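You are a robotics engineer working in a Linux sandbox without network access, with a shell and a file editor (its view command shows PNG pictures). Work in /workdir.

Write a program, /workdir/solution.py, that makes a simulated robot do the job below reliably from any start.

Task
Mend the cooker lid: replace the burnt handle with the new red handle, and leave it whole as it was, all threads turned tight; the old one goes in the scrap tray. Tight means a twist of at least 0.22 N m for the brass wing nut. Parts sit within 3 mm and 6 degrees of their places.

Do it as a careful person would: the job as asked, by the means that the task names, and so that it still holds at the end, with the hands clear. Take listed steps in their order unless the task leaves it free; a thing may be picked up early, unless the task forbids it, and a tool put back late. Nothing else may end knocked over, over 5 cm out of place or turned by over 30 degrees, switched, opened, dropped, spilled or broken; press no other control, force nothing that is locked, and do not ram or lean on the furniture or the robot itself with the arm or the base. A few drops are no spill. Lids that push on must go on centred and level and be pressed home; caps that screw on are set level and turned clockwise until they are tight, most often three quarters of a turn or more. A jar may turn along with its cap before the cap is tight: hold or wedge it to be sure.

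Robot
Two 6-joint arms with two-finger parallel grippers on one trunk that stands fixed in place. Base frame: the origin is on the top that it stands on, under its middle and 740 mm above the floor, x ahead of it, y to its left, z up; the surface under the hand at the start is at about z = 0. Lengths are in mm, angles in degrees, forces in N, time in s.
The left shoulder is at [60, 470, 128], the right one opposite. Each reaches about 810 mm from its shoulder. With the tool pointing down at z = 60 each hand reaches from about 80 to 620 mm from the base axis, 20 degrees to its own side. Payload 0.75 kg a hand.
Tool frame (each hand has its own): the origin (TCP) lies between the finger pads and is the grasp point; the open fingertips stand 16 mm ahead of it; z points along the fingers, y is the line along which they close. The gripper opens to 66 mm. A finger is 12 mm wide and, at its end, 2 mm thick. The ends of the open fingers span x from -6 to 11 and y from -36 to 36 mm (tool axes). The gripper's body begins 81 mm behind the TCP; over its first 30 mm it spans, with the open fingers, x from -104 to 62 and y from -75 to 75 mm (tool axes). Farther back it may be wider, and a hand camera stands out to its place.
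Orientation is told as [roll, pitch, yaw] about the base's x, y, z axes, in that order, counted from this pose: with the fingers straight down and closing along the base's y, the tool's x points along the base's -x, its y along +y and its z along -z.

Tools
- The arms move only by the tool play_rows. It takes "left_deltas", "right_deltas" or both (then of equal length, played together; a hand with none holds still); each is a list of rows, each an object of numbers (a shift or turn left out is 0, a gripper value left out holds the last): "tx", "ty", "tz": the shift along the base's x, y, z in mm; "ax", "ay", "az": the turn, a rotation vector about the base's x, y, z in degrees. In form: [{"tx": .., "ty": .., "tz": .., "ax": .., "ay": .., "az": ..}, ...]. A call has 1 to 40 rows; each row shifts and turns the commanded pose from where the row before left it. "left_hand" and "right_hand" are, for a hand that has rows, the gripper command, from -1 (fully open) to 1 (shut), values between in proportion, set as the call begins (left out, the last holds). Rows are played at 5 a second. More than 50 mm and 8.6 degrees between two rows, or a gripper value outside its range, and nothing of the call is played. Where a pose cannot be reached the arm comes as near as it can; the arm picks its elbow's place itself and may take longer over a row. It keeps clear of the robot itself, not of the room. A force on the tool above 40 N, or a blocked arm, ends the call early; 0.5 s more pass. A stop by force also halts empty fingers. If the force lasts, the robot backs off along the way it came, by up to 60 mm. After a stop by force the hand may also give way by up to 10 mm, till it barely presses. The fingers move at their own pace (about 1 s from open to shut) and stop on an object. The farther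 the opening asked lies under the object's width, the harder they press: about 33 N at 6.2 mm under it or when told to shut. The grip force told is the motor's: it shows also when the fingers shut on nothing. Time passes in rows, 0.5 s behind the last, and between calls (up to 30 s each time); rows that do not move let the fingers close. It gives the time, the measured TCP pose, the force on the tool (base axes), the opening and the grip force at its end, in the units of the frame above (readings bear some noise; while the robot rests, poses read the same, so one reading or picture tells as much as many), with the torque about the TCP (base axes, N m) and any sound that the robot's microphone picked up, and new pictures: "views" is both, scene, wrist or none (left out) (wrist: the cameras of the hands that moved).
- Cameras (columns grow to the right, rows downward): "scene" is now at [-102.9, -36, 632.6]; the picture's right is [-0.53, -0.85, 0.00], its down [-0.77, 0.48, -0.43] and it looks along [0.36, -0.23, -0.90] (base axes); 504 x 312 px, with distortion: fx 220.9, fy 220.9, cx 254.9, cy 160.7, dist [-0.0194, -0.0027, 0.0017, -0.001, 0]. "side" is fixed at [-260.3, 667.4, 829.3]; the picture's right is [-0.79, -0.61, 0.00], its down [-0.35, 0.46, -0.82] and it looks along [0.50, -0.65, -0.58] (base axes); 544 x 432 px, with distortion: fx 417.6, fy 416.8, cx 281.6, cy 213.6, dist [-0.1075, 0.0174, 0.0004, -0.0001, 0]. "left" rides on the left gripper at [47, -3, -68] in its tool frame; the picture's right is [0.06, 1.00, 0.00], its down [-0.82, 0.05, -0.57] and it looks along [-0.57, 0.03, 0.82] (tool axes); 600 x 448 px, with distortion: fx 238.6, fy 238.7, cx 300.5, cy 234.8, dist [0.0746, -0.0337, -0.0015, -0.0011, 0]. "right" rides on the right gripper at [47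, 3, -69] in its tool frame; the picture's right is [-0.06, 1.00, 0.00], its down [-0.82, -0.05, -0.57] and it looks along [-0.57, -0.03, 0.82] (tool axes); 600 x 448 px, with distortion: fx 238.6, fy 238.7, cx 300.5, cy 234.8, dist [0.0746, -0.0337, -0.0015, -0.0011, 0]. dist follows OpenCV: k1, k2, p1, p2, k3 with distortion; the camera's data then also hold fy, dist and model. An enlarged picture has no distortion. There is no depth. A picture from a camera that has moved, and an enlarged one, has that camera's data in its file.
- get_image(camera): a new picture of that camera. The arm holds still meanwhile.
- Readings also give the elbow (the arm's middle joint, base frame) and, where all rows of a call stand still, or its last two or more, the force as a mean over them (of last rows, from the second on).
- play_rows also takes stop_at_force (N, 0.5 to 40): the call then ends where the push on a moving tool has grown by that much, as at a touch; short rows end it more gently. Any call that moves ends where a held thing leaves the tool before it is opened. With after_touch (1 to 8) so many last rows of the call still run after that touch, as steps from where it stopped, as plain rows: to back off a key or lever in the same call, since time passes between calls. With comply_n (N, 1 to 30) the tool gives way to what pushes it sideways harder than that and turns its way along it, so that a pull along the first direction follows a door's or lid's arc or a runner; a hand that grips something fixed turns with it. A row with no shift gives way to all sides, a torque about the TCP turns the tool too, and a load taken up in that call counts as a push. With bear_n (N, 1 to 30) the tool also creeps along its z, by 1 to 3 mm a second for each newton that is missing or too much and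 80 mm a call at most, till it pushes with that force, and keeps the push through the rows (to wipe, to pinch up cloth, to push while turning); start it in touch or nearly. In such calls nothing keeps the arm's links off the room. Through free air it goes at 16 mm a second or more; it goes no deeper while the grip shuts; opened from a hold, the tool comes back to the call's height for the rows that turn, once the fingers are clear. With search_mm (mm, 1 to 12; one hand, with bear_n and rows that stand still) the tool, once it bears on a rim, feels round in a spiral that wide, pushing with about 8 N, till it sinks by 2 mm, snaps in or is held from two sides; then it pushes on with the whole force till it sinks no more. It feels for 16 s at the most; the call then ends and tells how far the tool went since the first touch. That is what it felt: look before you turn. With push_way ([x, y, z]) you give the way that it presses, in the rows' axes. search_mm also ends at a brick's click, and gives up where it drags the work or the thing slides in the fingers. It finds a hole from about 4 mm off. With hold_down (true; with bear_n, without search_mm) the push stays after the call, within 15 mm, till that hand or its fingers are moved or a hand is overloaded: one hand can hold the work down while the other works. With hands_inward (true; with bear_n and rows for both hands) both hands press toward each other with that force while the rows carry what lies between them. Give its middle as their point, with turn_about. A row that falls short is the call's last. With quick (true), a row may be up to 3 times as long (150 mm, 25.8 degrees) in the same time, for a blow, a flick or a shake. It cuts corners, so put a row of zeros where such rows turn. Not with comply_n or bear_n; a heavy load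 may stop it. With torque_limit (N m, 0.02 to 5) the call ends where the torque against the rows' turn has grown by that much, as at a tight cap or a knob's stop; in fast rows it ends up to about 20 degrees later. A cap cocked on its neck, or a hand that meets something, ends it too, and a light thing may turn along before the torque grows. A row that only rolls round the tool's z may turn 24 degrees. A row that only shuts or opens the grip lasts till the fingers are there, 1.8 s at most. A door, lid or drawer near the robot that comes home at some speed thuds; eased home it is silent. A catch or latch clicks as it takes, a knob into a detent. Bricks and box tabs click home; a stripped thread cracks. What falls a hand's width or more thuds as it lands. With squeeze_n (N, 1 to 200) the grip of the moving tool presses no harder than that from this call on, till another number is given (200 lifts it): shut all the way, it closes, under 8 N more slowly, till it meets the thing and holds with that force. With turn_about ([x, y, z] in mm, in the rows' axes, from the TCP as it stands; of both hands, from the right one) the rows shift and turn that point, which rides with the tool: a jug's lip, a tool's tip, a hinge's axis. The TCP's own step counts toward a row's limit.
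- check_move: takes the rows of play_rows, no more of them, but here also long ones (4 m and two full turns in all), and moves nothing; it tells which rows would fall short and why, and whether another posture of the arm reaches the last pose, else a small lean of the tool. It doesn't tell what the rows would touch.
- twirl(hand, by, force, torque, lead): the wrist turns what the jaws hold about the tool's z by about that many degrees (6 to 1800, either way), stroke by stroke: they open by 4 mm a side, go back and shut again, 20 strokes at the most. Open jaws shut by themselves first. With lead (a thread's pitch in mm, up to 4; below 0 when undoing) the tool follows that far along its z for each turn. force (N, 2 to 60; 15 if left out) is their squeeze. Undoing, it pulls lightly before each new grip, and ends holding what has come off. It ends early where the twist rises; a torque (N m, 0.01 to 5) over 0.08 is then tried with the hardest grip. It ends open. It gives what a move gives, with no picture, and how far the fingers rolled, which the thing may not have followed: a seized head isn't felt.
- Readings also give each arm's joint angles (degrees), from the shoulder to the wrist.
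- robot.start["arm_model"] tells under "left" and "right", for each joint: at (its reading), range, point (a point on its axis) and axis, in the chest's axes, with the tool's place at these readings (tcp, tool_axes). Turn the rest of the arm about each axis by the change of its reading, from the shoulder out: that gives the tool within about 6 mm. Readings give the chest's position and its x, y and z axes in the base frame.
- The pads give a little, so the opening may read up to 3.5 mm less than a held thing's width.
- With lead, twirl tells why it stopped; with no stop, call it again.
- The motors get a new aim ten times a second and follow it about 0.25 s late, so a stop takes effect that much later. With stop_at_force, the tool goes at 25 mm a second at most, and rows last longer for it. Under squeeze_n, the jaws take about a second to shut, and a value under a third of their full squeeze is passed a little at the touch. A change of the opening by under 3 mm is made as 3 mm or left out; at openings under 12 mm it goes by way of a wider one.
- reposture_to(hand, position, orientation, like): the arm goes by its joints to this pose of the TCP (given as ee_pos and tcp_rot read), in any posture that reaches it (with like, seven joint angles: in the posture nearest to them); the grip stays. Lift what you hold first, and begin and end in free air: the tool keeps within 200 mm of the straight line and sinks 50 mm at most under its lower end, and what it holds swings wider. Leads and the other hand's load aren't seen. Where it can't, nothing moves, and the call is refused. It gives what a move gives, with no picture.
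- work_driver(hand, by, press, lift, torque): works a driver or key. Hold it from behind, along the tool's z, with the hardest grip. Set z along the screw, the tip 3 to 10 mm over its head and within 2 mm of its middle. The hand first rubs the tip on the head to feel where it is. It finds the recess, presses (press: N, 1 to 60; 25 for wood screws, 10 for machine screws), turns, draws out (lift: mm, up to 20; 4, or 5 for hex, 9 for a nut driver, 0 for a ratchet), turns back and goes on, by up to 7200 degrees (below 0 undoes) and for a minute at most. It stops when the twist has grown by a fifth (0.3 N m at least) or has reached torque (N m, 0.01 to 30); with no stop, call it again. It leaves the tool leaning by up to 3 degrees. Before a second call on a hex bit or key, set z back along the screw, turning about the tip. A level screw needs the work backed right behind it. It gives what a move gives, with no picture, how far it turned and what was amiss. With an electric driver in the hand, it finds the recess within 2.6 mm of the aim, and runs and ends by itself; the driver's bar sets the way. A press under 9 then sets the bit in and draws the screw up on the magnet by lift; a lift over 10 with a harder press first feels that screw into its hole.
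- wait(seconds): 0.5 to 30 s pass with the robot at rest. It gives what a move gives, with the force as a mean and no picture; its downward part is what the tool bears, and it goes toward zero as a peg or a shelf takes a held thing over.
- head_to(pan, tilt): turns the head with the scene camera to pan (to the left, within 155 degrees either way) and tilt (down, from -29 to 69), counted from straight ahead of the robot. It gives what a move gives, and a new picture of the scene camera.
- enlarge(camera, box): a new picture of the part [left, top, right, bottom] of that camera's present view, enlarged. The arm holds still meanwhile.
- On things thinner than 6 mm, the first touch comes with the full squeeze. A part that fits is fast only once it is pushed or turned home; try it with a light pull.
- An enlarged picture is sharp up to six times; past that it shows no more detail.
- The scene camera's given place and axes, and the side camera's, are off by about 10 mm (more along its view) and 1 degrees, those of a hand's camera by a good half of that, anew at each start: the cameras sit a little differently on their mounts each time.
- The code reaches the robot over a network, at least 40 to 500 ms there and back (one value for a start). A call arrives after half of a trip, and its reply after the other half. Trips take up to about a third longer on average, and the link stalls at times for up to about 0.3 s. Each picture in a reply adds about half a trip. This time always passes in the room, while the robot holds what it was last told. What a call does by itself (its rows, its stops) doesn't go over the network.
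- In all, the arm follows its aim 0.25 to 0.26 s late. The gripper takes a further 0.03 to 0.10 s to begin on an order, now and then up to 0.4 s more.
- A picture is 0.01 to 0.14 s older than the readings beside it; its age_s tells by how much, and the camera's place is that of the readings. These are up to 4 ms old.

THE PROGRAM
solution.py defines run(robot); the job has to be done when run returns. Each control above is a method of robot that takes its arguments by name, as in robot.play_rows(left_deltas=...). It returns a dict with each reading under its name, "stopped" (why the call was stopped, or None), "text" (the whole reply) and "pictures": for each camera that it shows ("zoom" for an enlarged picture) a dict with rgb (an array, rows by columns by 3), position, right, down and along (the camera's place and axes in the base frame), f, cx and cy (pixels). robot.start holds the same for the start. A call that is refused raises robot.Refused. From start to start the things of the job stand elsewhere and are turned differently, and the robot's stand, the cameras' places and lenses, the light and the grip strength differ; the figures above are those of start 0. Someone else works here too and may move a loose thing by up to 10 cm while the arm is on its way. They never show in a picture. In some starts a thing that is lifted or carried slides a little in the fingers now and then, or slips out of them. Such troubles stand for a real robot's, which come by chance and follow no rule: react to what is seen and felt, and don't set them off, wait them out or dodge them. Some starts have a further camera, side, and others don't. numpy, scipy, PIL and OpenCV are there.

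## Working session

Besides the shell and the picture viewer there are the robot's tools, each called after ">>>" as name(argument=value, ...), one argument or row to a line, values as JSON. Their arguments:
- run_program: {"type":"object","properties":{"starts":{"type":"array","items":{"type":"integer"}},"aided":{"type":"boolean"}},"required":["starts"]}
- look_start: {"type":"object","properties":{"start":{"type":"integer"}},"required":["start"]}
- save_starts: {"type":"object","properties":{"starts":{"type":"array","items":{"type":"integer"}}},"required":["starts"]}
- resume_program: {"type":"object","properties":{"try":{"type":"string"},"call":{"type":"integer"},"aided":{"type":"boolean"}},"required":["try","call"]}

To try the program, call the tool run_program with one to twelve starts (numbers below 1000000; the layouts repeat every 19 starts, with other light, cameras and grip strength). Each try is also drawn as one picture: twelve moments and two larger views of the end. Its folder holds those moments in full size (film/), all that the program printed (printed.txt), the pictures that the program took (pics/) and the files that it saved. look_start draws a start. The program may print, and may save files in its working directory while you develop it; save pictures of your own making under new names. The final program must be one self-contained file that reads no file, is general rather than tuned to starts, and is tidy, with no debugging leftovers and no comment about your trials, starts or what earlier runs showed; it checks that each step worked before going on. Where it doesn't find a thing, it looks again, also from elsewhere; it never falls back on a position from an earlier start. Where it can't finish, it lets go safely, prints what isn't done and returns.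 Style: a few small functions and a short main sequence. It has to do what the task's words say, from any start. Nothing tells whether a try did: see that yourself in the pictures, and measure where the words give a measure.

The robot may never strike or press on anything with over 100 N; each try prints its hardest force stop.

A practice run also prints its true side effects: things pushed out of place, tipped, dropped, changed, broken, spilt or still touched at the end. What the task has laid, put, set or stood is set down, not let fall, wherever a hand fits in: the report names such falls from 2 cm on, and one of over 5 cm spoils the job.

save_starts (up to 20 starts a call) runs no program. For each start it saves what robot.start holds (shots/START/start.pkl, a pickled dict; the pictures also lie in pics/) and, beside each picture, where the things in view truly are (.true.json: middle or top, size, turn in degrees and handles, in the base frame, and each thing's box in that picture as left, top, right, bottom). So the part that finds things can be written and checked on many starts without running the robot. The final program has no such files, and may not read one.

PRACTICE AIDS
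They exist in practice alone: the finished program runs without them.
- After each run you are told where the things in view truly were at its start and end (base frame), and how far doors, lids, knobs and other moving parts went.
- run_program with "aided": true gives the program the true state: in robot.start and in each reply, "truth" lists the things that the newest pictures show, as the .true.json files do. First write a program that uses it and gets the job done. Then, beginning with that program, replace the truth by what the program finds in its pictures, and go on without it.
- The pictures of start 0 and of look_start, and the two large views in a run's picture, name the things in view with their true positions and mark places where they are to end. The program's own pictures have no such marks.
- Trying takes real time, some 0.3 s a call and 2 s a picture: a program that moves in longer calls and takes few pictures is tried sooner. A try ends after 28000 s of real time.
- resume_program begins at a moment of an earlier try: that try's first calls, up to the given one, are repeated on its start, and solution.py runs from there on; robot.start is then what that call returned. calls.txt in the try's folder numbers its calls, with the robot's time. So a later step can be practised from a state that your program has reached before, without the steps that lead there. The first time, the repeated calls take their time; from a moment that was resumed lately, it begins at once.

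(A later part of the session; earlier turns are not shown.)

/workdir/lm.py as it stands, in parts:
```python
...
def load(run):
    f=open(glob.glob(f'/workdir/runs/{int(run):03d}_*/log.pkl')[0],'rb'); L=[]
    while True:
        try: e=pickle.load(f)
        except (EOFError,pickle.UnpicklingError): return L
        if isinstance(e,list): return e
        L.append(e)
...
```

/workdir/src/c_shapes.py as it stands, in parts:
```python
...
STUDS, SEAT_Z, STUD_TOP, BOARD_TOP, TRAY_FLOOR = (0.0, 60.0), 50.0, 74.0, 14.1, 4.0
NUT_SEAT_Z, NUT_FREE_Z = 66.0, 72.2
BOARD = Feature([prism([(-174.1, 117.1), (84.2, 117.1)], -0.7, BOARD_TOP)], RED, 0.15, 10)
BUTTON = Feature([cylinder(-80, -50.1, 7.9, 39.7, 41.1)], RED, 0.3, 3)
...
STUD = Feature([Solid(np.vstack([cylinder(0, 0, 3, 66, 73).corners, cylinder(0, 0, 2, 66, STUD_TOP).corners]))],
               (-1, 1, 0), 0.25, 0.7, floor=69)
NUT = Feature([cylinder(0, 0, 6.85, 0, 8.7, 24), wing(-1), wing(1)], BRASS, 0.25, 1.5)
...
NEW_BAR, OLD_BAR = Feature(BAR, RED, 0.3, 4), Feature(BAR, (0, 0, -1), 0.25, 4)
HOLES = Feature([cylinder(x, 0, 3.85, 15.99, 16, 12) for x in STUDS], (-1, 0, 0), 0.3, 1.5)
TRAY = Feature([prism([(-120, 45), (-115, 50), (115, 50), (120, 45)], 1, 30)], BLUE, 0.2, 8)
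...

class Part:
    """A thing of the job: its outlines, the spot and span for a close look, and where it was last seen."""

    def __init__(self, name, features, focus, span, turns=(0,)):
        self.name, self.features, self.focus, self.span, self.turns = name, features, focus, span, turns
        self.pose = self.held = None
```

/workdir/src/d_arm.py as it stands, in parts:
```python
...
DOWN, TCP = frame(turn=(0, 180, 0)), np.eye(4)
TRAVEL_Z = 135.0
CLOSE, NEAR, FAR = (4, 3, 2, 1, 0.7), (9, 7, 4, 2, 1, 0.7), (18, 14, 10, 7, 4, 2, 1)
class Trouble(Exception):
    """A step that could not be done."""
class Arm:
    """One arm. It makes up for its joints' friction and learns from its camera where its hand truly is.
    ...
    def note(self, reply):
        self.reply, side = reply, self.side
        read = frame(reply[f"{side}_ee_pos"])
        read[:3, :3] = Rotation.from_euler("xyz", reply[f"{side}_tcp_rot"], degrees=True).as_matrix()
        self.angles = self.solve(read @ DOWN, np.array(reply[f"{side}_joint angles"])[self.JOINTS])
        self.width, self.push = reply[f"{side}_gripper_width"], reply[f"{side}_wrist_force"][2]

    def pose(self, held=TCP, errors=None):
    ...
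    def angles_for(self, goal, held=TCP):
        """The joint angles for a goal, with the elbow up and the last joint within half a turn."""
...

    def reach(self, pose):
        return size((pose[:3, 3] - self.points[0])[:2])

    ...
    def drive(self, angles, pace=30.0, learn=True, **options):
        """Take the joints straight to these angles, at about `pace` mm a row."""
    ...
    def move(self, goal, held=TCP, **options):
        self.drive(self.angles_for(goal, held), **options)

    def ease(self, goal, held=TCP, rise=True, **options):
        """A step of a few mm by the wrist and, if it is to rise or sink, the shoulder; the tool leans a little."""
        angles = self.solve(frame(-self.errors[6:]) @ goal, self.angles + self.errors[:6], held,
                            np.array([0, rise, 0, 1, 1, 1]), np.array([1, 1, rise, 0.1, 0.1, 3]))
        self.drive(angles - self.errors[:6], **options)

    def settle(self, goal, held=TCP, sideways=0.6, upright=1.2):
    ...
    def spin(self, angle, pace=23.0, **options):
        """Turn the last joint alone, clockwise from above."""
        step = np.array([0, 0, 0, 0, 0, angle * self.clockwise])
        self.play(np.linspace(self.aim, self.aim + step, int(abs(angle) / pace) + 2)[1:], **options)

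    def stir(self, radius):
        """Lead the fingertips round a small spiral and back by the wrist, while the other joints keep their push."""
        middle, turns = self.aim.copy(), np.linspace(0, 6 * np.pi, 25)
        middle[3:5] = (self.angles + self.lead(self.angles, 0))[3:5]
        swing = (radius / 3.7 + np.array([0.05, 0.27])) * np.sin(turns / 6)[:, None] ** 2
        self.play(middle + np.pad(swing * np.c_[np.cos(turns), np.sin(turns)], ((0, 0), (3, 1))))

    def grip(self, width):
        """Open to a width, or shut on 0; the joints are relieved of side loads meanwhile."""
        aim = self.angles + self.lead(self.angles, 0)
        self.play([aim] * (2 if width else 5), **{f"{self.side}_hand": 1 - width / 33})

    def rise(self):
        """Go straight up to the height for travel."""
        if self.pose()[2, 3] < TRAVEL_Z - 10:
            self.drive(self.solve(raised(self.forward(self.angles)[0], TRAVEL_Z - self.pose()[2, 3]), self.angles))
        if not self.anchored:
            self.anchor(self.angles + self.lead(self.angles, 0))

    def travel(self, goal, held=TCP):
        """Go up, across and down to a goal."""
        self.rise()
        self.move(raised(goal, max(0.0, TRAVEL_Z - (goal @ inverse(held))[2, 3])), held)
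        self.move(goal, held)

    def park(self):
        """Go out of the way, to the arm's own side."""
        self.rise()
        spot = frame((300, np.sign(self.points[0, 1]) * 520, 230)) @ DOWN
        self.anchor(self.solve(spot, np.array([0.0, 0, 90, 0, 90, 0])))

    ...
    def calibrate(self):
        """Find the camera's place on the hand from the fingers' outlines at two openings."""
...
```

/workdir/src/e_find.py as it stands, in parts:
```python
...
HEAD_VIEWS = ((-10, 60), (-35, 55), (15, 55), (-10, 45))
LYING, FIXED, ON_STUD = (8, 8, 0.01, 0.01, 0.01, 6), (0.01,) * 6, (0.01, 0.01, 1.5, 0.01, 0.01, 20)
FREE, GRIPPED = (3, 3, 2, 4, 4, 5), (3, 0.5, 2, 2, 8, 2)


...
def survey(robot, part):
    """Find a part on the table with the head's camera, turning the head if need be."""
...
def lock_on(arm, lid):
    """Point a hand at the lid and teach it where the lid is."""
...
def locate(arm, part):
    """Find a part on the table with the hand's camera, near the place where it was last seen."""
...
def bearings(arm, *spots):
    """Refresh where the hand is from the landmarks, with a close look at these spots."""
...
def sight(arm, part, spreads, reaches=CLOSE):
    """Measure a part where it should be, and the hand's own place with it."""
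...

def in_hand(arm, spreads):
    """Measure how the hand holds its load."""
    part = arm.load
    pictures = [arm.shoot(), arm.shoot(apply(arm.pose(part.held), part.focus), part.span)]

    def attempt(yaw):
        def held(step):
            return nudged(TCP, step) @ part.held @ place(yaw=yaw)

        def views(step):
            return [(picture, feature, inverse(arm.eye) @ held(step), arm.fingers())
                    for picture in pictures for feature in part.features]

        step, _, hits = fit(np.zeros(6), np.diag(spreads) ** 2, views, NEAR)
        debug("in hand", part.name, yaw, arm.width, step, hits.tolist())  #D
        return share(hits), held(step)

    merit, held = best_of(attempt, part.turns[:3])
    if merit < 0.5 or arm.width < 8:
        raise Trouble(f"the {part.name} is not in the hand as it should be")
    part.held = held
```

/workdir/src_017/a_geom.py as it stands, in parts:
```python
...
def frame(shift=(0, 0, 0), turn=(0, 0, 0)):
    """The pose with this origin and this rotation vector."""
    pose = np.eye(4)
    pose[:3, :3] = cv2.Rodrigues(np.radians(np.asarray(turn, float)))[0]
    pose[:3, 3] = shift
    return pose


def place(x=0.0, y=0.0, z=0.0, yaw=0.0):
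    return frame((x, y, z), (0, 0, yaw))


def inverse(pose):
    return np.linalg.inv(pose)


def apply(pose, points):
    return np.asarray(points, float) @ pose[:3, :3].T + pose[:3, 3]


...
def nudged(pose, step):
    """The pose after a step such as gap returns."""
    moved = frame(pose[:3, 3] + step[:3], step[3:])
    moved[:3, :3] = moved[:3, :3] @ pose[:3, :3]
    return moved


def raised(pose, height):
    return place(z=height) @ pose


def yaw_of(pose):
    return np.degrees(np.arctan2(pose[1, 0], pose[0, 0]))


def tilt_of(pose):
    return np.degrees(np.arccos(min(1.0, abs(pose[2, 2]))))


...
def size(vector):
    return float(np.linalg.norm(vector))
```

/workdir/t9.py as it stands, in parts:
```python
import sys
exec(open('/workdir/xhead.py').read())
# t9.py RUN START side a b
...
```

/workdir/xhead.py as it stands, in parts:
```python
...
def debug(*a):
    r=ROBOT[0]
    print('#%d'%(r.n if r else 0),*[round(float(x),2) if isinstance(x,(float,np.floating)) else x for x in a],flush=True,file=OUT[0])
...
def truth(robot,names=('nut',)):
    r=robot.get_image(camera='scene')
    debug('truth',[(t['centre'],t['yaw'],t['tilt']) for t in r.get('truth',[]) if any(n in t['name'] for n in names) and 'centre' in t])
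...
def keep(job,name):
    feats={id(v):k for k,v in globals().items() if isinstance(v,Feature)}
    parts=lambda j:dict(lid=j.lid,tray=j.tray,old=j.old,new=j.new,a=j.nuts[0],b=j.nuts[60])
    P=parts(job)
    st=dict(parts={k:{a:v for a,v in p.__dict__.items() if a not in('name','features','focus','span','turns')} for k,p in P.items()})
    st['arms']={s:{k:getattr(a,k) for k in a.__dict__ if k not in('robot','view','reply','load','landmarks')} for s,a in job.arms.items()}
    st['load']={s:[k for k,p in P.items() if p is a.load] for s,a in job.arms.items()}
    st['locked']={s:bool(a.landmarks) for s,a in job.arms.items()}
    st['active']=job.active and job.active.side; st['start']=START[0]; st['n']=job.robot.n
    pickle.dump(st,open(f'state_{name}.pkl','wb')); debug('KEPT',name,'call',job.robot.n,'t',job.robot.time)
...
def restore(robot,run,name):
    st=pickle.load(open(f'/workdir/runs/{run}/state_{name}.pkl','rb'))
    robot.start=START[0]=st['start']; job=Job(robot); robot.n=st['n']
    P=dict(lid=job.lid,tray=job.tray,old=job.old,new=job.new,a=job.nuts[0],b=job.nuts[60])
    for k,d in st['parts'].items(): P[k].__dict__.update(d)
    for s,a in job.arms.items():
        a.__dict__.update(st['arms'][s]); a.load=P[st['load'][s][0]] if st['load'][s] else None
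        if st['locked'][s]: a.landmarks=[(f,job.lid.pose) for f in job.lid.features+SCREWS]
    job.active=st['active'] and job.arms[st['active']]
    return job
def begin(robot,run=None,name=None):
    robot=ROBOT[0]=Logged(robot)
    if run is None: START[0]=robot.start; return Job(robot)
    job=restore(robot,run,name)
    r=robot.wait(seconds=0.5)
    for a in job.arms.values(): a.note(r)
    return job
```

```bash
cd /workdir; cp -r src src_027; python3 - <<'EOF'
import re
p='src/d_arm.py'; s=open(p).read()
s=s.replace('''        self.width, self.push = reply[f"{side}_gripper_width"], reply[f"{side}_wrist_force"][2]
''','''        self.width, self.roll = reply[f"{side}_gripper_width"], self.angles[5] * self.clockwise
        self.push, self.twist = reply[f"{side}_wrist_force"][2], reply[f"{side}_torque"][2]
''')
a=s.index('    def stir('); b=s.index('    def grip(')
s=s[:a]+s[b:]
s=s.replace('''    def reach(self, pose):''','''    def roll_for(self, goal, held=TCP):
        """The last joint's angle at a goal, clockwise from above."""
        return self.angles_for(goal, held)[5] * self.clockwise

    def reach(self, pose):''')
open(p,'w').write(s)

p='src/c_shapes.py'; s=open(p).read()
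a=s.index('class Part:')
s=s[:a]+'''# How far a thing may be from where it is expected: along x, y, z in mm, then about them in degrees.
LYING, FIXED, FREE = (8, 8, 0.01, 0.01, 0.01, 6), (0.01,) * 6, (3, 3, 2, 4, 4, 5)
ON_STUD = (0.01, 0.01, 1, 0.01, 0.01, 20)


class Part:
    """A thing of the job: its outlines, the spot and span for a close look, and where it was last seen."""

    slack, turns = (3, 0.5, 2, 2, 8, 2), (0,)

    def __init__(self, name, features, focus, span):
        self.name, self.features, self.focus, self.span = name, features, focus, span
        self.pose = self.held = None


class Nut(Part):
    """A wing nut with its stud; `height` is how high the turns counted have taken it, or None off the stud."""

    slack, turns = (1.5, 0.3, 1.5, 1, 4, 6), (0, 22, -22, 45, -45, 68, -68, 90)

    def __init__(self, name, stud):
        super().__init__(name, [NUT], NUT.middle, 55)
        self.stud, self.height, self.pose = stud, NUT_SEAT_Z, raised(stud, NUT_SEAT_Z)

'''
open(p,'w').write(s)

p='src/e_find.py'; s=open(p).read()
s=s.replace('''LYING, FIXED, ON_STUD = (8, 8, 0.01, 0.01, 0.01, 6), (0.01,) * 6, (0.01, 0.01, 1.5, 0.01, 0.01, 20)
FREE, GRIPPED = (3, 3, 2, 4, 4, 5), (3, 0.5, 2, 2, 8, 2)
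''','')
s=s.replace('def in_hand(arm, spreads):','def in_hand(arm):').replace('np.diag(spreads) ** 2, views, NEAR)','np.diag(part.slack) ** 2, views, NEAR)')
open(p,'w').write(s)
EOF
cat > src/f_task.py <<'EOF'
# ---------------------------------------------------------------- gripping and setting down

OPENING = 46.0


def approach(arm, part, grip, spreads, opening=OPENING):
    """Bring the open fingers round a part, looking at it on the way."""
    arm.travel(raised(part.pose @ grip, 32))
    arm.grip(opening)
    sight(arm, part, spreads, NEAR)
    arm.settle(raised(part.pose @ grip, 32), sideways=1.5, upright=6)
    arm.move(raised(part.pose @ grip, 2), pace=10)


def grasp(arm, part, grip, spreads, upright=1.8):
    """Look at a part between the open fingers, centre on it and shut them."""
    sight(arm, part, spreads)
    arm.settle(part.pose @ grip, sideways=0.8, upright=upright)
    arm.grip(0)
    debug("gripped", part.name, part.pose[2, 3], "width", arm.width, gap(part.pose @ grip, arm.pose()))  #D
    if arm.width < 8:
        raise Trouble(f"the fingers miss the {part.name}")
    arm.load, part.held = part, inverse(arm.pose()) @ part.pose


def lift(arm, height):
    arm.move(raised(arm.pose(), height), pace=4)
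    in_hand(arm)


def release(arm, opening):
    arm.load.pose = arm.pose(arm.load.held)
    arm.grip(opening)
    arm.load = None


def set_down(arm, spot):
    """Take the load to a spot, lower it until it stands and let go."""
    part = arm.load
    arm.travel(raised(spot, 30), part.held)
    in_hand(arm)
    bearings(arm)
    arm.move(raised(spot, 3), part.held, pace=10)
    arm.settle(raised(spot, -0.5), part.held, sideways=3, upright=0.8)
    release(arm, arm.width + 12)
    sight(arm, part, FREE)
    debug("set down", part.name, part.pose[:3, 3], yaw_of(part.pose), tilt_of(part.pose))  #D
    arm.move(raised(arm.pose(), 50), pace=15)


# ---------------------------------------------------------------- the wing nuts
# The fingers take a nut by its hub, with the wings between them.

PICK_GRIP, TURN_GRIP = place(0.8, 0, 17.3) @ DOWN, place(0.8, 0, 18.8) @ DOWN
TIGHT = 0.46  # N m as read at the wrist, whose own friction takes up to 0.1 of it


def facing(arm, pose, roll):
    """A nut's pose, the way round that puts the last joint nearest to an angle."""
    return min((pose, pose @ place(yaw=180)), key=lambda way: abs(arm.roll_for(way @ TURN_GRIP) - roll))


def reach_for(arm, nut, way):
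    """Bring the open fingers round a nut on its stud, for strokes clockwise (1) or the other way (-1)."""
    for _ in range(2):
        nut.pose = facing(arm, nut.pose, -70 * way)
        arm.travel(raised(nut.pose @ TURN_GRIP, 32))
        sight(arm, nut, ON_STUD, NEAR)
    approach(arm, nut, TURN_GRIP, ON_STUD)


def take_hold(arm, nut):
    """Grip a nut on its stud, and count the angle by which it lagged in the last stroke."""
    expected = nut.pose
    grasp(arm, nut, TURN_GRIP, ON_STUD)
    nut.height += gap(expected, nut.pose)[5] / 360


def stroke(arm, nut, roll, **options):
    """Turn the held nut until the last joint is at an angle."""
    before = arm.roll
    arm.spin(roll - before, **options)
    nut.height -= (arm.roll - before) / 360
    nut.pose = nut.pose @ place(z=(before - arm.roll) / 360, yaw=before - arm.roll)
    debug("stroke", before, arm.roll, "height", nut.height, "twist", arm.twist, "width", arm.width)  #D


def wind_back(arm, nut, way):
    """Let go of a nut and turn the hand back for the next stroke."""
    arm.grip(OPENING)
    arm.load, nut.pose = None, facing(arm, nut.pose, -70 * way)
    arm.spin(arm.roll_for(nut.pose @ TURN_GRIP) - arm.roll)


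def comes_up(arm):
    """Pull lightly at the held nut: does it follow?"""
    before = arm.pose()
    arm.ease(raised(before, 6), learn=False)
    debug("pulled", gap(before, arm.pose())[2], arm.push)  #D
    return gap(before, arm.pose())[2] > 3


def unscrew(arm, nut):
    """Turn a nut off its stud, half a turn at a time, and lift it."""
    reach_for(arm, nut, -1)
    for _ in range(20):
        take_hold(arm, nut)
        last = nut.height + (arm.roll + 50) / 360 > NUT_FREE_Z - 0.1
        stroke(arm, nut, -160 if last else -50)
        if last and comes_up(arm):
            nut.height = None
            return lift(arm, 20)
        wind_back(arm, nut, -1)
    raise Trouble(f"the {nut.name} does not come off")


def corner_for(arm, lid, taken):
    """The free corner of the board that this arm reaches best, as a nut's pose."""
    spots = [lid @ place(BOARD.middle[0] + x * 115, y * 78, BOARD_TOP, -56 * x * y) for x in (-1, 1) for y in (-1, 1)]
    spot = min((spot for spot in spots if all(size(gap(spot, nut)[:3]) > 60 for nut in taken)),
               key=lambda spot: abs(arm.reach(spot) - 350))
    return facing(arm, spot, np.clip(arm.roll, -50, 50))


def pick_nut(arm, nut):
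    nut.pose = facing(arm, place(*nut.pose[:2, 3], BOARD_TOP, yaw_of(nut.pose)), 0)
    approach(arm, nut, PICK_GRIP, LYING, 25)
    grasp(arm, nut, PICK_GRIP, LYING, 0.6)
    lift(arm, 20)


def start_thread(arm, nut, shift):
    """Set the held nut on its stud and give it a first long turn; returns whether the thread holds it."""
    top = nut.stud @ place(*shift, NUT_FREE_Z)
    top = top @ place(yaw=arm.roll_for(top @ PICK_GRIP) + 160)
    arm.travel(raised(top, 24) @ place(0, 5), nut.held)
    in_hand(arm)
    held = nudged(inverse(PICK_GRIP), gap(inverse(PICK_GRIP), nut.held) * [1, 1, 1, 0, 0, 0])
    debug("slid", gap(inverse(PICK_GRIP), nut.held))  #D
    arm.landmarks.append((STUD, nut.stud))
    bearings(arm, top[:3, 3])
    arm.landmarks.pop()
    arm.move(raised(top, 8), held, pace=10)
    arm.settle(raised(top, 5), held, sideways=0.5)
    arm.settle(raised(top, 3), held, sideways=0.45)
    arm.ease(raised(top, -1.5), held, learn=False)
    debug("on stud", gap(top, arm.pose(held)), arm.push)  #D
    nut.height = NUT_FREE_Z
    nut.pose = nut.stud @ place(z=NUT_FREE_Z, yaw=yaw_of(inverse(nut.stud) @ arm.pose(nut.held)))
    stroke(arm, nut, 160, torque_limit=0.3)
    if comes_up(arm):
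        nut.height = None
        lift(arm, 20)
    return nut.height is not None


def screw_down(arm, nut):
    """Run a started nut down its stud, half a turn at a time, until it is tight."""
    for _ in range(20):
        take_hold(arm, nut)
        stroke(arm, nut, 50, torque_limit=0.2)
        if arm.reply["stopped"] or nut.height < NUT_SEAT_Z + 0.1:
            while arm.twist < TIGHT and arm.roll < 155:
                stroke(arm, nut, arm.roll + 4)
            if arm.twist >= TIGHT:
                break
        wind_back(arm, nut, 1)
    else:
        raise Trouble(f"the {nut.name} does not come tight")
    arm.grip(OPENING)
    arm.load = None
    sight(arm, nut, ON_STUD)
    debug("tight", nut.height, nut.pose[2, 3], yaw_of(nut.pose))  #D
    if nut.pose[2, 3] > NUT_SEAT_Z + 2:
        raise Trouble(f"the {nut.name} binds above its seat")
    arm.rise()


# ---------------------------------------------------------------- the handles

OPEN_SPACE = frame((230, -260, 190)) @ DOWN


def handle_grip(along, lean):
    """The tool's pose on a handle, leaning to its far end, with the camera looking at the holes."""
    return frame((along, 0, 2), (0, lean, 0)) @ place(-8.4, 0, 16, 180) @ DOWN


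def best_grip(arm, poses):
    """The grip nearest to upright and to the middle that serves a handle at all these poses."""
    def cost(choice):
        total = abs(choice[0] - 75) / 30 + choice[1] / 10
        for pose in poses:
            tool = pose @ handle_grip(*choice)
            elbow = arm.angles_for(raised(tool, TRAVEL_Z - tool[2, 3]))[2]
            total += max(0, 45 - elbow) / 3 + max(0, 160 - size(tool[:2, 3])) / 5
        return total

    choice = min(product(range(45, 151, 15), range(0, 26, 5)), key=cost)
    debug("grip", choice, cost(choice))  #D
    return handle_grip(*choice)


def pick_handle(arm, handle, goal, spreads):
    """Grip a handle so that it can be taken to a goal, and lift it."""
    grip = best_grip(arm, [handle.pose, goal])
    roll = arm.roll_for(handle.pose @ grip)
    skew = frame(grip[:3, 3]) @ place(yaw=roll - np.clip(roll, -166, 166)) @ frame(-grip[:3, 3])
    approach(arm, handle, skew @ grip, spreads)
    grasp(arm, handle, skew @ grip, spreads)
    handle.held = handle.held @ skew
    lift(arm, 36)


def swing_round(arm, goal):
    """Turn the load for a goal where there is room for it."""
    arm.rise()
    angles = arm.angles_for(OPEN_SPACE)
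    for angles[5] in (arm.angles[5], arm.angles_for(goal, arm.load.held)[5]):
        arm.drive(angles)


def seat_handle(arm, seat):
    """Bring the holes of the held handle over the studs, feel them in and lower it to its seat."""
    handle, middle = arm.load, place(np.mean(STUDS))
    arm.travel(raised(seat, 34), handle.held)
    for shift in sorted(product((0, -1.8, 1.8), repeat=2), key=size):
        goal = seat @ middle @ place(*shift)
        in_hand(arm)
        for height in (30, 27):
            bearings(arm)
            arm.settle(raised(goal, height), handle.held @ middle, sideways=0.5)
        arm.ease(raised(goal, 19), handle.held @ middle, learn=False)
        in_hand(arm)
        holes = apply(inverse(seat) @ arm.pose(handle.held), [(stud, 0, 0) for stud in STUDS])
        debug("holes", holes.ravel())  #D
        if holes[:, 2].max() < STUD_TOP - SEAT_Z - 1.7:
            break
        arm.move(raised(goal, 30), handle.held @ middle)
    else:
        raise Trouble("the red handle does not go onto the studs")
    for height in (10, 2, -3):
        arm.move(raised(seat @ middle, height), handle.held @ middle, pace=5, learn=False)
        debug("lowered", gap(seat @ middle, arm.pose(handle.held @ middle)), arm.push)  #D
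    release(arm, arm.width + 12)
    sight(arm, handle, (1, 1, 3, 2, 2, 1))
    debug("seated", gap(seat, handle.pose))  #D
    arm.move(raised(arm.pose(), 50), pace=15)


def bed_in(arm, tray):
    """The pose for a handle in the middle of the tray, with its far end toward the arm."""
    ways = [tray.pose @ place(z=TRAY_FLOOR, yaw=yaw) @ place(-OLD_BAR.middle[0]) for yaw in (0, 180)]
    return max(ways, key=arm.reach)


EOF
cat > src/g_job.py <<'EOF'
# ---------------------------------------------------------------- the job


class Job:
    def __init__(self, robot):
        self.robot, self.arms = robot, {side: Arm(robot, side) for side in ("right", "left")}
        self.active, self.nuts = None, []
        self.lid = Part("lid", [BOARD, BUTTON], BOARD.middle, 400)
        self.tray = Part("scrap tray", [TRAY], TRAY.middle, 300)
        self.old = Part("burnt handle", [OLD_BAR], (50, 0, 8), 180)
        self.new = Part("red handle", [NEW_BAR, HOLES], (30, 0, 16), 110)

    def arm_for(self, pose):
        """The arm nearer to a pose, ready for work, with the other out of its way."""
        return self.use(min(self.arms.values(), key=lambda arm: arm.reach(pose)))

    def use(self, arm):
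        if self.active not in (None, arm):
            self.active.park()
        if self.active is not arm:
            arm.park()
        self.active = arm
        if not arm.landmarks:
            arm.calibrate()
            lock_on(arm, self.lid)
        return arm

    def look_around(self):
        for arm in self.arms.values():
            arm.park()
        for part in (self.lid, self.tray, self.new):
            survey(self.robot, part)
        self.old.pose = raised(self.lid.pose, SEAT_Z)
        self.nuts = [Nut(f"{name} wing nut", self.lid.pose @ place(stud)) for name, stud in zip(("inner", "outer"), STUDS)]

    def take_off(self, index):
        nut = self.nuts[index]
        arm = self.arm_for(nut.stud)
        unscrew(arm, nut)
        set_down(arm, corner_for(arm, self.lid.pose, [self.nuts[1 - index].pose]))

    def scrap(self):
        arm = self.use(self.arms["right"])
        locate(arm, self.tray)
        sight(arm, self.tray, LYING)
        bed = bed_in(arm, self.tray)
        pick_handle(arm, self.old, bed, FIXED)
        set_down(arm, bed)

    def fetch(self):
        arm, seat = self.use(self.arms["right"]), raised(self.lid.pose, SEAT_Z)
        locate(arm, self.new)
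        pick_handle(arm, self.new, seat, LYING)
        swing_round(arm, seat)
        seat_handle(arm, seat)

    def put_on(self, index):
        nut = self.nuts[index]
        arm = self.arm_for(nut.stud)
        for shift in sorted(product((0, -1.5, 1.5), repeat=2), key=size):
            if not arm.load:
                pick_nut(arm, nut)
            if start_thread(arm, nut, shift):
                break
            slid = gap(inverse(PICK_GRIP), nut.held)
            if size(slid[:2]) > 3 or size(slid[3:5]) > 4:
                set_down(arm, corner_for(arm, self.lid.pose, [self.nuts[1 - index].pose]))
        else:
            raise Trouble(f"the thread does not take the {nut.name}")
        wind_back(arm, nut, 1)
        screw_down(arm, nut)
EOF
python3 - <<'EOF'
p='/workdir/xhead.py'; s=open(p).read()
s=s.replace("a=j.nuts[0],b=j.nuts[60])","a=j.nuts[0],b=j.nuts[1])").replace("    P=dict(lid=job.lid,tray=job.tray,old=job.old,new=job.new,a=job.nuts[0],b=job.nuts[60])","    job.nuts=[Nut(n+' wing nut',TCP) for n in ('inner','outer')]\n    P=dict(lid=job.lid,tray=job.tray,old=job.old,new=job.new,a=job.nuts[0],b=job.nuts[1])")
open(p,'w').write(s)
EOF
cat > solution.py <<'EOF'
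exec(open('/workdir/xhead.py').read())
def run(robot):
    job=begin(robot); robot=job.robot
    try:
        job.look_around()
        for k,(step,args) in enumerate([(job.take_off,(0,)),(job.take_off,(1,)),(job.scrap,()),(job.fetch,()),(job.put_on,(0,)),(job.put_on,(1,))]):
            step(*args); truth(robot,('nut','handle')); keep(job,str(k))
        job.active.park()
    except Trouble as t:
        debug('TROUBLE',t); print('trouble',t,'call',robot.n); truth(robot,('nut','handle'))
EOF
```

```text
(no output)
```

>>> run_program(
  starts=[0,7,16,17],
  aided=true,
)

```text
start 0: the program ran to its end; ended at 282 s after 165 calls; force stops 0; side effects: pc nut0 is still touched; picture: runs/028_start0/film.png
truly, at the start (base frame, mm): red handle middle [64.0, -147.0, 8.0], turned -57.0 degrees; brass wing nut middle [250.0, -75.0, 76.0], turned -90.0 degrees; brass wing nut middle [250.0, -135.0, 76.0], turned -90.0 degrees; burnt handle middle [250.0, -152.0, 58.0], turned -90.0 degrees; scrap top [331.0, -407.0, 4.0], turned -81.0 degrees; scrap tray middle [331.0, -407.0, 15.0], turned -81.0 degrees
truly, at the end (base frame, mm): red handle middle [64.0, -147.0, 8.0], turned -57.0 degrees; brass wing nut middle [170.0, -144.0, 24.0], turned 146.0 degrees; brass wing nut middle [250.0, -135.0, 76.0], turned -90.0 degrees; burnt handle middle [250.0, -152.0, 58.0], turned -90.0 degrees; scrap top [331.0, -407.0, 4.0], turned -81.0 degrees; scrap tray middle [331.0, -407.0, 15.0], turned -81.0 degrees; leaflet middle [564.0, 43.0, 133.0], turned -84.0 degrees
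trouble something is in the way of the right hand call 164

start 7: the program ran to its end; ended at 718 s after 358 calls; force stops 0; side effects: none; picture: runs/028_start7/film.png
truly, at the start (base frame, mm): red handle middle [148.0, -13.0, 8.0], turned 55.0 degrees; brass wing nut middle [350.0, 175.0, 76.0], turned -90.0 degrees; brass wing nut middle [350.0, 115.0, 76.0], turned -90.0 degrees; burnt handle middle [350.0, 98.0, 58.0], turned -90.0 degrees; scrap top [479.0, -93.0, 4.0], turned -99.0 degrees; scrap tray middle [479.0, -93.0, 15.0], turned -99.0 degrees; leaflet middle [621.0, 276.0, 133.0], turned -100.0 degrees
truly, at the end (base frame, mm): red handle middle [148.0, -13.0, 8.0], turned 55.0 degrees; brass wing nut middle [430.0, 330.0, 24.0], turned -35.0 degrees; brass wing nut middle [326.0, 2.0, 10.0], turned 98.0 degrees; burnt handle middle [350.0, 98.0, 58.0], turned -90.0 degrees; scrap top [479.0, -93.0, 4.0], turned -99.0 degrees; scrap tray middle [479.0, -93.0, 15.0], turned -99.0 degrees; leaflet middle [621.0, 276.0, 133.0], turned -100.0 degrees
trouble the outer wing nut is not where it should be call 357

start 16: the program ran to its end; ended at 1013 s after 680 calls; force stops 0; side effects: none; picture: runs/028_start16/film.png
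truly, at the start (base frame, mm): red handle middle [143.0, -164.0, 8.0], turned 110.0 degrees; brass wing nut middle [350.0, 25.0, 76.0], turned -90.0 degrees; brass wing nut middle [350.0, -35.0, 76.0], turned -90.0 degrees; burnt handle middle [350.0, -52.0, 58.0], turned -90.0 degrees; scrap top [293.0, -283.0, 4.0], turned -84.0 degrees; scrap tray middle [293.0, -283.0, 15.0], turned -84.0 degrees; leaflet middle [624.0, 30.0, 133.0], turned -96.0 degrees
truly, at the end (base frame, mm): red handle middle [350.0, -51.0, 58.0], turned -90.0 degrees; brass wing nut middle [350.0, 25.0, 76.0], turned -87.0 degrees; brass wing nut middle [446.0, -132.0, 6.0], turned -135.0 degrees; burnt handle middle [293.0, -286.0, 12.0], turned -84.0 degrees; scrap top [293.0, -283.0, 4.0], turned -84.0 degrees; leaflet middle [624.0, 30.0, 133.0], turned -96.0 degrees; scrap tray middle [293.0, -283.0, 15.0], turned -84.0 degrees
trouble the outer wing nut is not where it should be call 679

start 17: the program ran to its end; ended at 1372 s after 774 calls; force stops 0; side effects: none; picture: runs/028_start17/film.png
truly, at the start (base frame, mm): red handle middle [229.0, -234.0, 8.0], turned 54.0 degrees; brass wing nut middle [300.0, 75.0, 76.0], turned -90.0 degrees; brass wing nut middle [300.0, 15.0, 76.0], turned -90.0 degrees; burnt handle middle [300.0, -2.0, 58.0], turned -90.0 degrees; scrap top [449.0, -236.0, 4.0], turned -103.0 degrees; scrap tray middle [449.0, -236.0, 15.0], turned -103.0 degrees; leaflet middle [556.0, 139.0, 133.0], turned -94.0 degrees
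truly, at the end (base frame, mm): red handle middle [301.0, -1.0, 58.0], turned -90.0 degrees; brass wing nut middle [300.0, 75.0, 76.0], turned -92.0 degrees; brass wing nut middle [300.0, 15.0, 76.0], turned 38.0 degrees; burnt handle middle [451.0, -236.0, 12.0], turned -103.0 degrees; scrap top [449.0, -236.0, 4.0], turned -103.0 degrees; scrap tray middle [449.0, -236.0, 15.0], turned -103.0 degrees
```

```bash
cd /workdir; for s in 0 7 16; do echo == $s; tail -22 runs/028_start$s/dbg.txt | cut -c1-220; done
```

```text
== 0
#131 sight inner wing nut -45 hand moved [-0.3  -0.31  0.12] thing [ 0.    0.    0.24 -0.    0.   17.14] [[26, 146], [33, 43], [0, 0], [0, 0], [0, 0], [10, 14], [0, 0]]
#131 sight inner wing nut 68 hand moved [-0.02 -0.2   0.13] thing [-0.    0.   -0.05 -0.   -0.    0.69] [[20, 158], [33, 43], [0, 0], [0, 0], [0, 0], [10, 14], [0, 0]]
#131 sight inner wing nut -68 hand moved [-0.24 -0.02  0.24] thing [ 0.   -0.   -0.1  -0.    0.    7.94] [[23, 160], [33, 43], [0, 0], [0, 0], [0, 0], [10, 14], [0, 0]]
#131 sight inner wing nut 90 hand moved [-0.36 -0.18  0.18] thing [ 0.    0.    0.05 -0.    0.   25.25] [[19, 158], [33, 43], [0, 0], [0, 0], [0, 0], [10, 14], [0, 0]]
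#132 settled 1 [-0.07 -0.41  0.3   0.05 -0.48 -0.17]
#133 gripped inner wing nut 71.97 width 12.7 [ 0.27 -0.19 -0.62 -0.14  0.44  0.17]
#134 stroke 131.36 -49.39 height 71.57 twist -0.05 width 12.7
#139 sight inner wing nut 0 hand moved [ 0.15  0.14 -0.09] thing [-0.    0.   -0.08  0.    0.   -0.38] [[109, 152], [34, 44], [0, 0], [0, 0], [0, 0], [11, 14], [0, 0]]
#139 sight inner wing nut 22 hand moved [ 0.15  0.13 -0.09] thing [ -0.     0.    -0.07   0.     0.   -22.4 ] [[110, 152], [34, 44], [0, 0], [0, 0], [0, 0], [11, 14], [0, 0]]
#140 settled 1 [-0.62 -0.04  1.06  0.05 -0.36  0.14]
#141 gripped inner wing nut 72.41 width 12.7 [ 0.72 -0.57 -1.07 -0.14  0.32 -0.14]
#142 stroke 131.31 -49.64 height 72.07 twist -0.01 width 12.7
#147 sight inner wing nut 0 hand moved [-0.    0.23  0.02] thing [-0.    0.    0.08  0.    0.   -0.49] [[119, 154], [34, 44], [0, 0], [0, 0], [0, 0], [10, 14], [0, 0]]
#147 settled 0 [-0.01 -0.63  1.14 -0.04 -0.25 -0.17]
#148 gripped inner wing nut 73.0 width 12.7 [-0.09  0.43 -1.24  0.04  0.25  0.16]
#149 stroke 130.73 -159.71 height 72.87 twist -0.03 width 12.7
#150 pulled 4.46 -2.2
#154 in hand inner wing nut 0 12.7 [-0.11 -0.14 -0.06 -0.75  0.22 -0.46] [[54, 58], [41, 58]]
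#160 in hand inner wing nut 0 12.7 [-0.05  0.1   0.11  0.59 -0.19  0.57] [[59, 59], [49, 59]]
#162 bearings: hand moved [-0.46  1.2   1.26  0.17 -0.03 -0.08] [[12, 13], [0, 0], [0, 0], [0, 0], [0, 0], [0, 0]]
#164 TROUBLE something is in the way of the right hand
#165 truth [([64.0, -147.0, 8.0], -57.0, 0), ([170.0, -144.0, 24.0], 146.0, 0), ([250.0, -135.0, 76.0], -90.0, 0), ([250.0, -152.0, 58.0], -90.0, 0)]
== 7
#334 sight outer wing nut -45 hand moved [ 0.02 -0.2   0.21] thing [-0.    0.   -0.3  -0.    0.    6.19] [[25, 156], [25, 37], [0, 0], [0, 0], [0, 0], [12, 14], [0, 0]]
#334 sight outer wing nut 68 hand moved [-0.1  -0.17  0.01] thing [ -0.     0.    -0.07  -0.     0.   -18.29] [[21, 156], [25, 37], [0, 0], [0, 0], [0, 0], [11, 14], [0, 0]]
#334 sight outer wing nut -68 hand moved [ 0.09 -0.35  0.12] thing [-0.    0.   -0.33 -0.    0.    7.99] [[21, 158], [25, 37], [0, 0], [0, 0], [0, 0], [14, 14], [0, 0]]
#334 sight outer wing nut 90 hand moved [-0.05 -0.23  0.08] thing [-0.    0.   -0.24 -0.    0.    0.02] [[20, 158], [25, 37], [0, 0], [0, 0], [0, 0], [12, 14], [0, 0]]
#340 settled 6 [-0.47 -0.24 -0.82 -1.34 -0.27  0.22]
#341 gripped outer wing nut 71.87 width 12.8 [ 1.4  -0.15  0.51  1.12  0.08 -0.2 ]
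#342 stroke 132.38 -50.52 height 71.75 twist -0.11 width 12.8
#347 sight outer wing nut 0 hand moved [ 0.11  0.05 -0.05] thing [-0.    0.   -0.2   0.    0.   -3.23] [[113, 152], [26, 38], [0, 0], [0, 0], [0, 0], [12, 14], [0, 0]]
#349 settled 2 [ 0.34 -0.55 -0.4   0.68 -0.48 -0.35]
#350 gripped outer wing nut 72.18 width 12.8 [ 0.21  0.14  0.44 -0.99  0.49  0.16]
#351 stroke 133.46 -159.36 height 72.55 twist -0.06 width 12.8
#352 pulled 2.91 -3.1
#357 sight outer wing nut 0 hand moved [0.07 0.11 0.17] thing [0. 0. 0. 0. 0. 0.] [[0, 152], [31, 42], [0, 0], [0, 0], [0, 0], [14, 14], [0, 0]]
#357 sight outer wing nut 22 hand moved [0.07 0.11 0.17] thing [0. 0. 0. 0. 0. 0.] [[0, 154], [31, 42], [0, 0], [0, 0], [0, 0], [14, 14], [0, 0]]
#357 sight outer wing nut -22 hand moved [0.07 0.11 0.17] thing [0. 0. 0. 0. 0. 0.] [[0, 158], [31, 42], [0, 0], [0, 0], [0, 0], [14, 14], [0, 0]]
#357 sight outer wing nut 45 hand moved [0.07 0.11 0.17] thing [0. 0. 0. 0. 0. 0.] [[0, 156], [31, 42], [0, 0], [0, 0], [0, 0], [14, 14], [0, 0]]
#357 sight outer wing nut -45 hand moved [0.07 0.11 0.17] thing [0. 0. 0. 0. 0. 0.] [[0, 158], [31, 42], [0, 0], [0, 0], [0, 0], [14, 14], [0, 0]]
#357 sight outer wing nut 68 hand moved [0.07 0.11 0.17] thing [0. 0. 0. 0. 0. 0.] [[0, 160], [31, 42], [0, 0], [0, 0], [0, 0], [14, 14], [0, 0]]
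#357 sight outer wing nut -68 hand moved [0.07 0.11 0.17] thing [0. 0. 0. 0. 0. 0.] [[0, 158], [31, 42], [0, 0], [0, 0], [0, 0], [14, 14], [0, 0]]
#357 sight outer wing nut 90 hand moved [0.07 0.11 0.17] thing [0. 0. 0. 0. 0. 0.] [[0, 156], [31, 42], [0, 0], [0, 0], [0, 0], [14, 14], [0, 0]]
#357 TROUBLE the outer wing nut is not where it should be
#358 truth [([148.0, -13.0, 8.0], 55.0, 0), ([430.0, 330.0, 24.0], -35.0, 0), ([326.0, 2.0, 10.0], 98.0, 0), ([350.0, 98.0, 58.0], -90.0, 0)]
== 16
#647 sight outer wing nut 0 hand moved [-0.12  0.05  0.23] thing [-0.2  -0.12 -0.   -0.    0.    0.12] [[111, 154], [15, 16], [0, 0], [0, 0], [0, 0], [0, 0], [0, 0]]
#651 settled 4 [-0.06 -0.18 -0.47  0.12 -0.2  -0.  ]
#652 gripped outer wing nut 14.1 width 12.8 [ 0.44  0.8   0.74  0.05  0.09 -0.  ]
#656 in hand outer wing nut 0 12.8 [ 0.   -0.72 -0.25  0.73 -0.12  0.86] [[44, 60], [44, 60]]
#662 in hand outer wing nut 0 12.8 [-0.1  -0.2   0.26 -0.25  0.3  -0.85] [[58, 59], [38, 59]]
#662 slid [ 0.08 -0.17  0.76  0.49  0.29  0.01]
#665 bearings: hand moved [ 0.3  -0.75  0.16  0.09  0.06 -0.12] [[22, 29], [14, 14], [0, 0], [0, 0], [0, 0], [0, 0], [10, 12]]
#667 settled 1 [-0.31  0.29 -1.17 -0.22 -0.34  0.11]
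#670 settled 3 [ 0.25  0.07 -0.46 -0.06 -0.74 -0.09]
#671 on stud [ 1.9   2.63  1.55  0.58  0.36 -0.15] 4.3
#673 stroke -160.13 159.69 height 71.31 twist 0.05 width 12.8
#674 pulled 1.19 -1.7
#679 sight outer wing nut 0 hand moved [-0.13  0.43  0.53] thing [0. 0. 0. 0. 0. 0.] [[0, 158], [60, 69], [0, 0], [0, 0], [11, 14], [14, 14], [14, 14]]
#679 sight outer wing nut 22 hand moved [-0.13  0.43  0.53] thing [0. 0. 0. 0. 0. 0.] [[0, 158], [60, 69], [0, 0], [0, 0], [11, 14], [14, 14], [14, 14]]
#679 sight outer wing nut -22 hand moved [-0.13  0.43  0.53] thing [0. 0. 0. 0. 0. 0.] [[0, 152], [60, 69], [0, 0], [0, 0], [11, 14], [14, 14], [14, 14]]
#679 sight outer wing nut 45 hand moved [-0.13  0.43  0.53] thing [0. 0. 0. 0. 0. 0.] [[0, 158], [60, 69], [0, 0], [0, 0], [11, 14], [14, 14], [14, 14]]
#679 sight outer wing nut -45 hand moved [-0.13  0.43  0.53] thing [0. 0. 0. 0. 0. 0.] [[0, 160], [60, 69], [0, 0], [0, 0], [11, 14], [14, 14], [14, 14]]
#679 sight outer wing nut 68 hand moved [-0.13  0.43  0.53] thing [0. 0. 0. 0. 0. 0.] [[0, 158], [60, 69], [0, 0], [0, 0], [11, 14], [14, 14], [14, 14]]
#679 sight outer wing nut -68 hand moved [-0.13  0.43  0.53] thing [0. 0. 0. 0. 0. 0.] [[0, 156], [60, 69], [0, 0], [0, 0], [11, 14], [14, 14], [14, 14]]
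#679 sight outer wing nut 90 hand moved [-0.13  0.43  0.53] thing [0. 0. 0. 0. 0. 0.] [[0, 158], [60, 69], [0, 0], [0, 0], [11, 14], [14, 14], [14, 14]]
#679 TROUBLE the outer wing nut is not where it should be
#680 truth [([350.0, -51.0, 58.0], -90.0, 0), ([350.0, 25.0, 76.0], -87.0, 0), ([446.0, -132.0, 6.0], -135.0, 113), ([293.0, -286.0, 12.0], -84.0, 0)]
```

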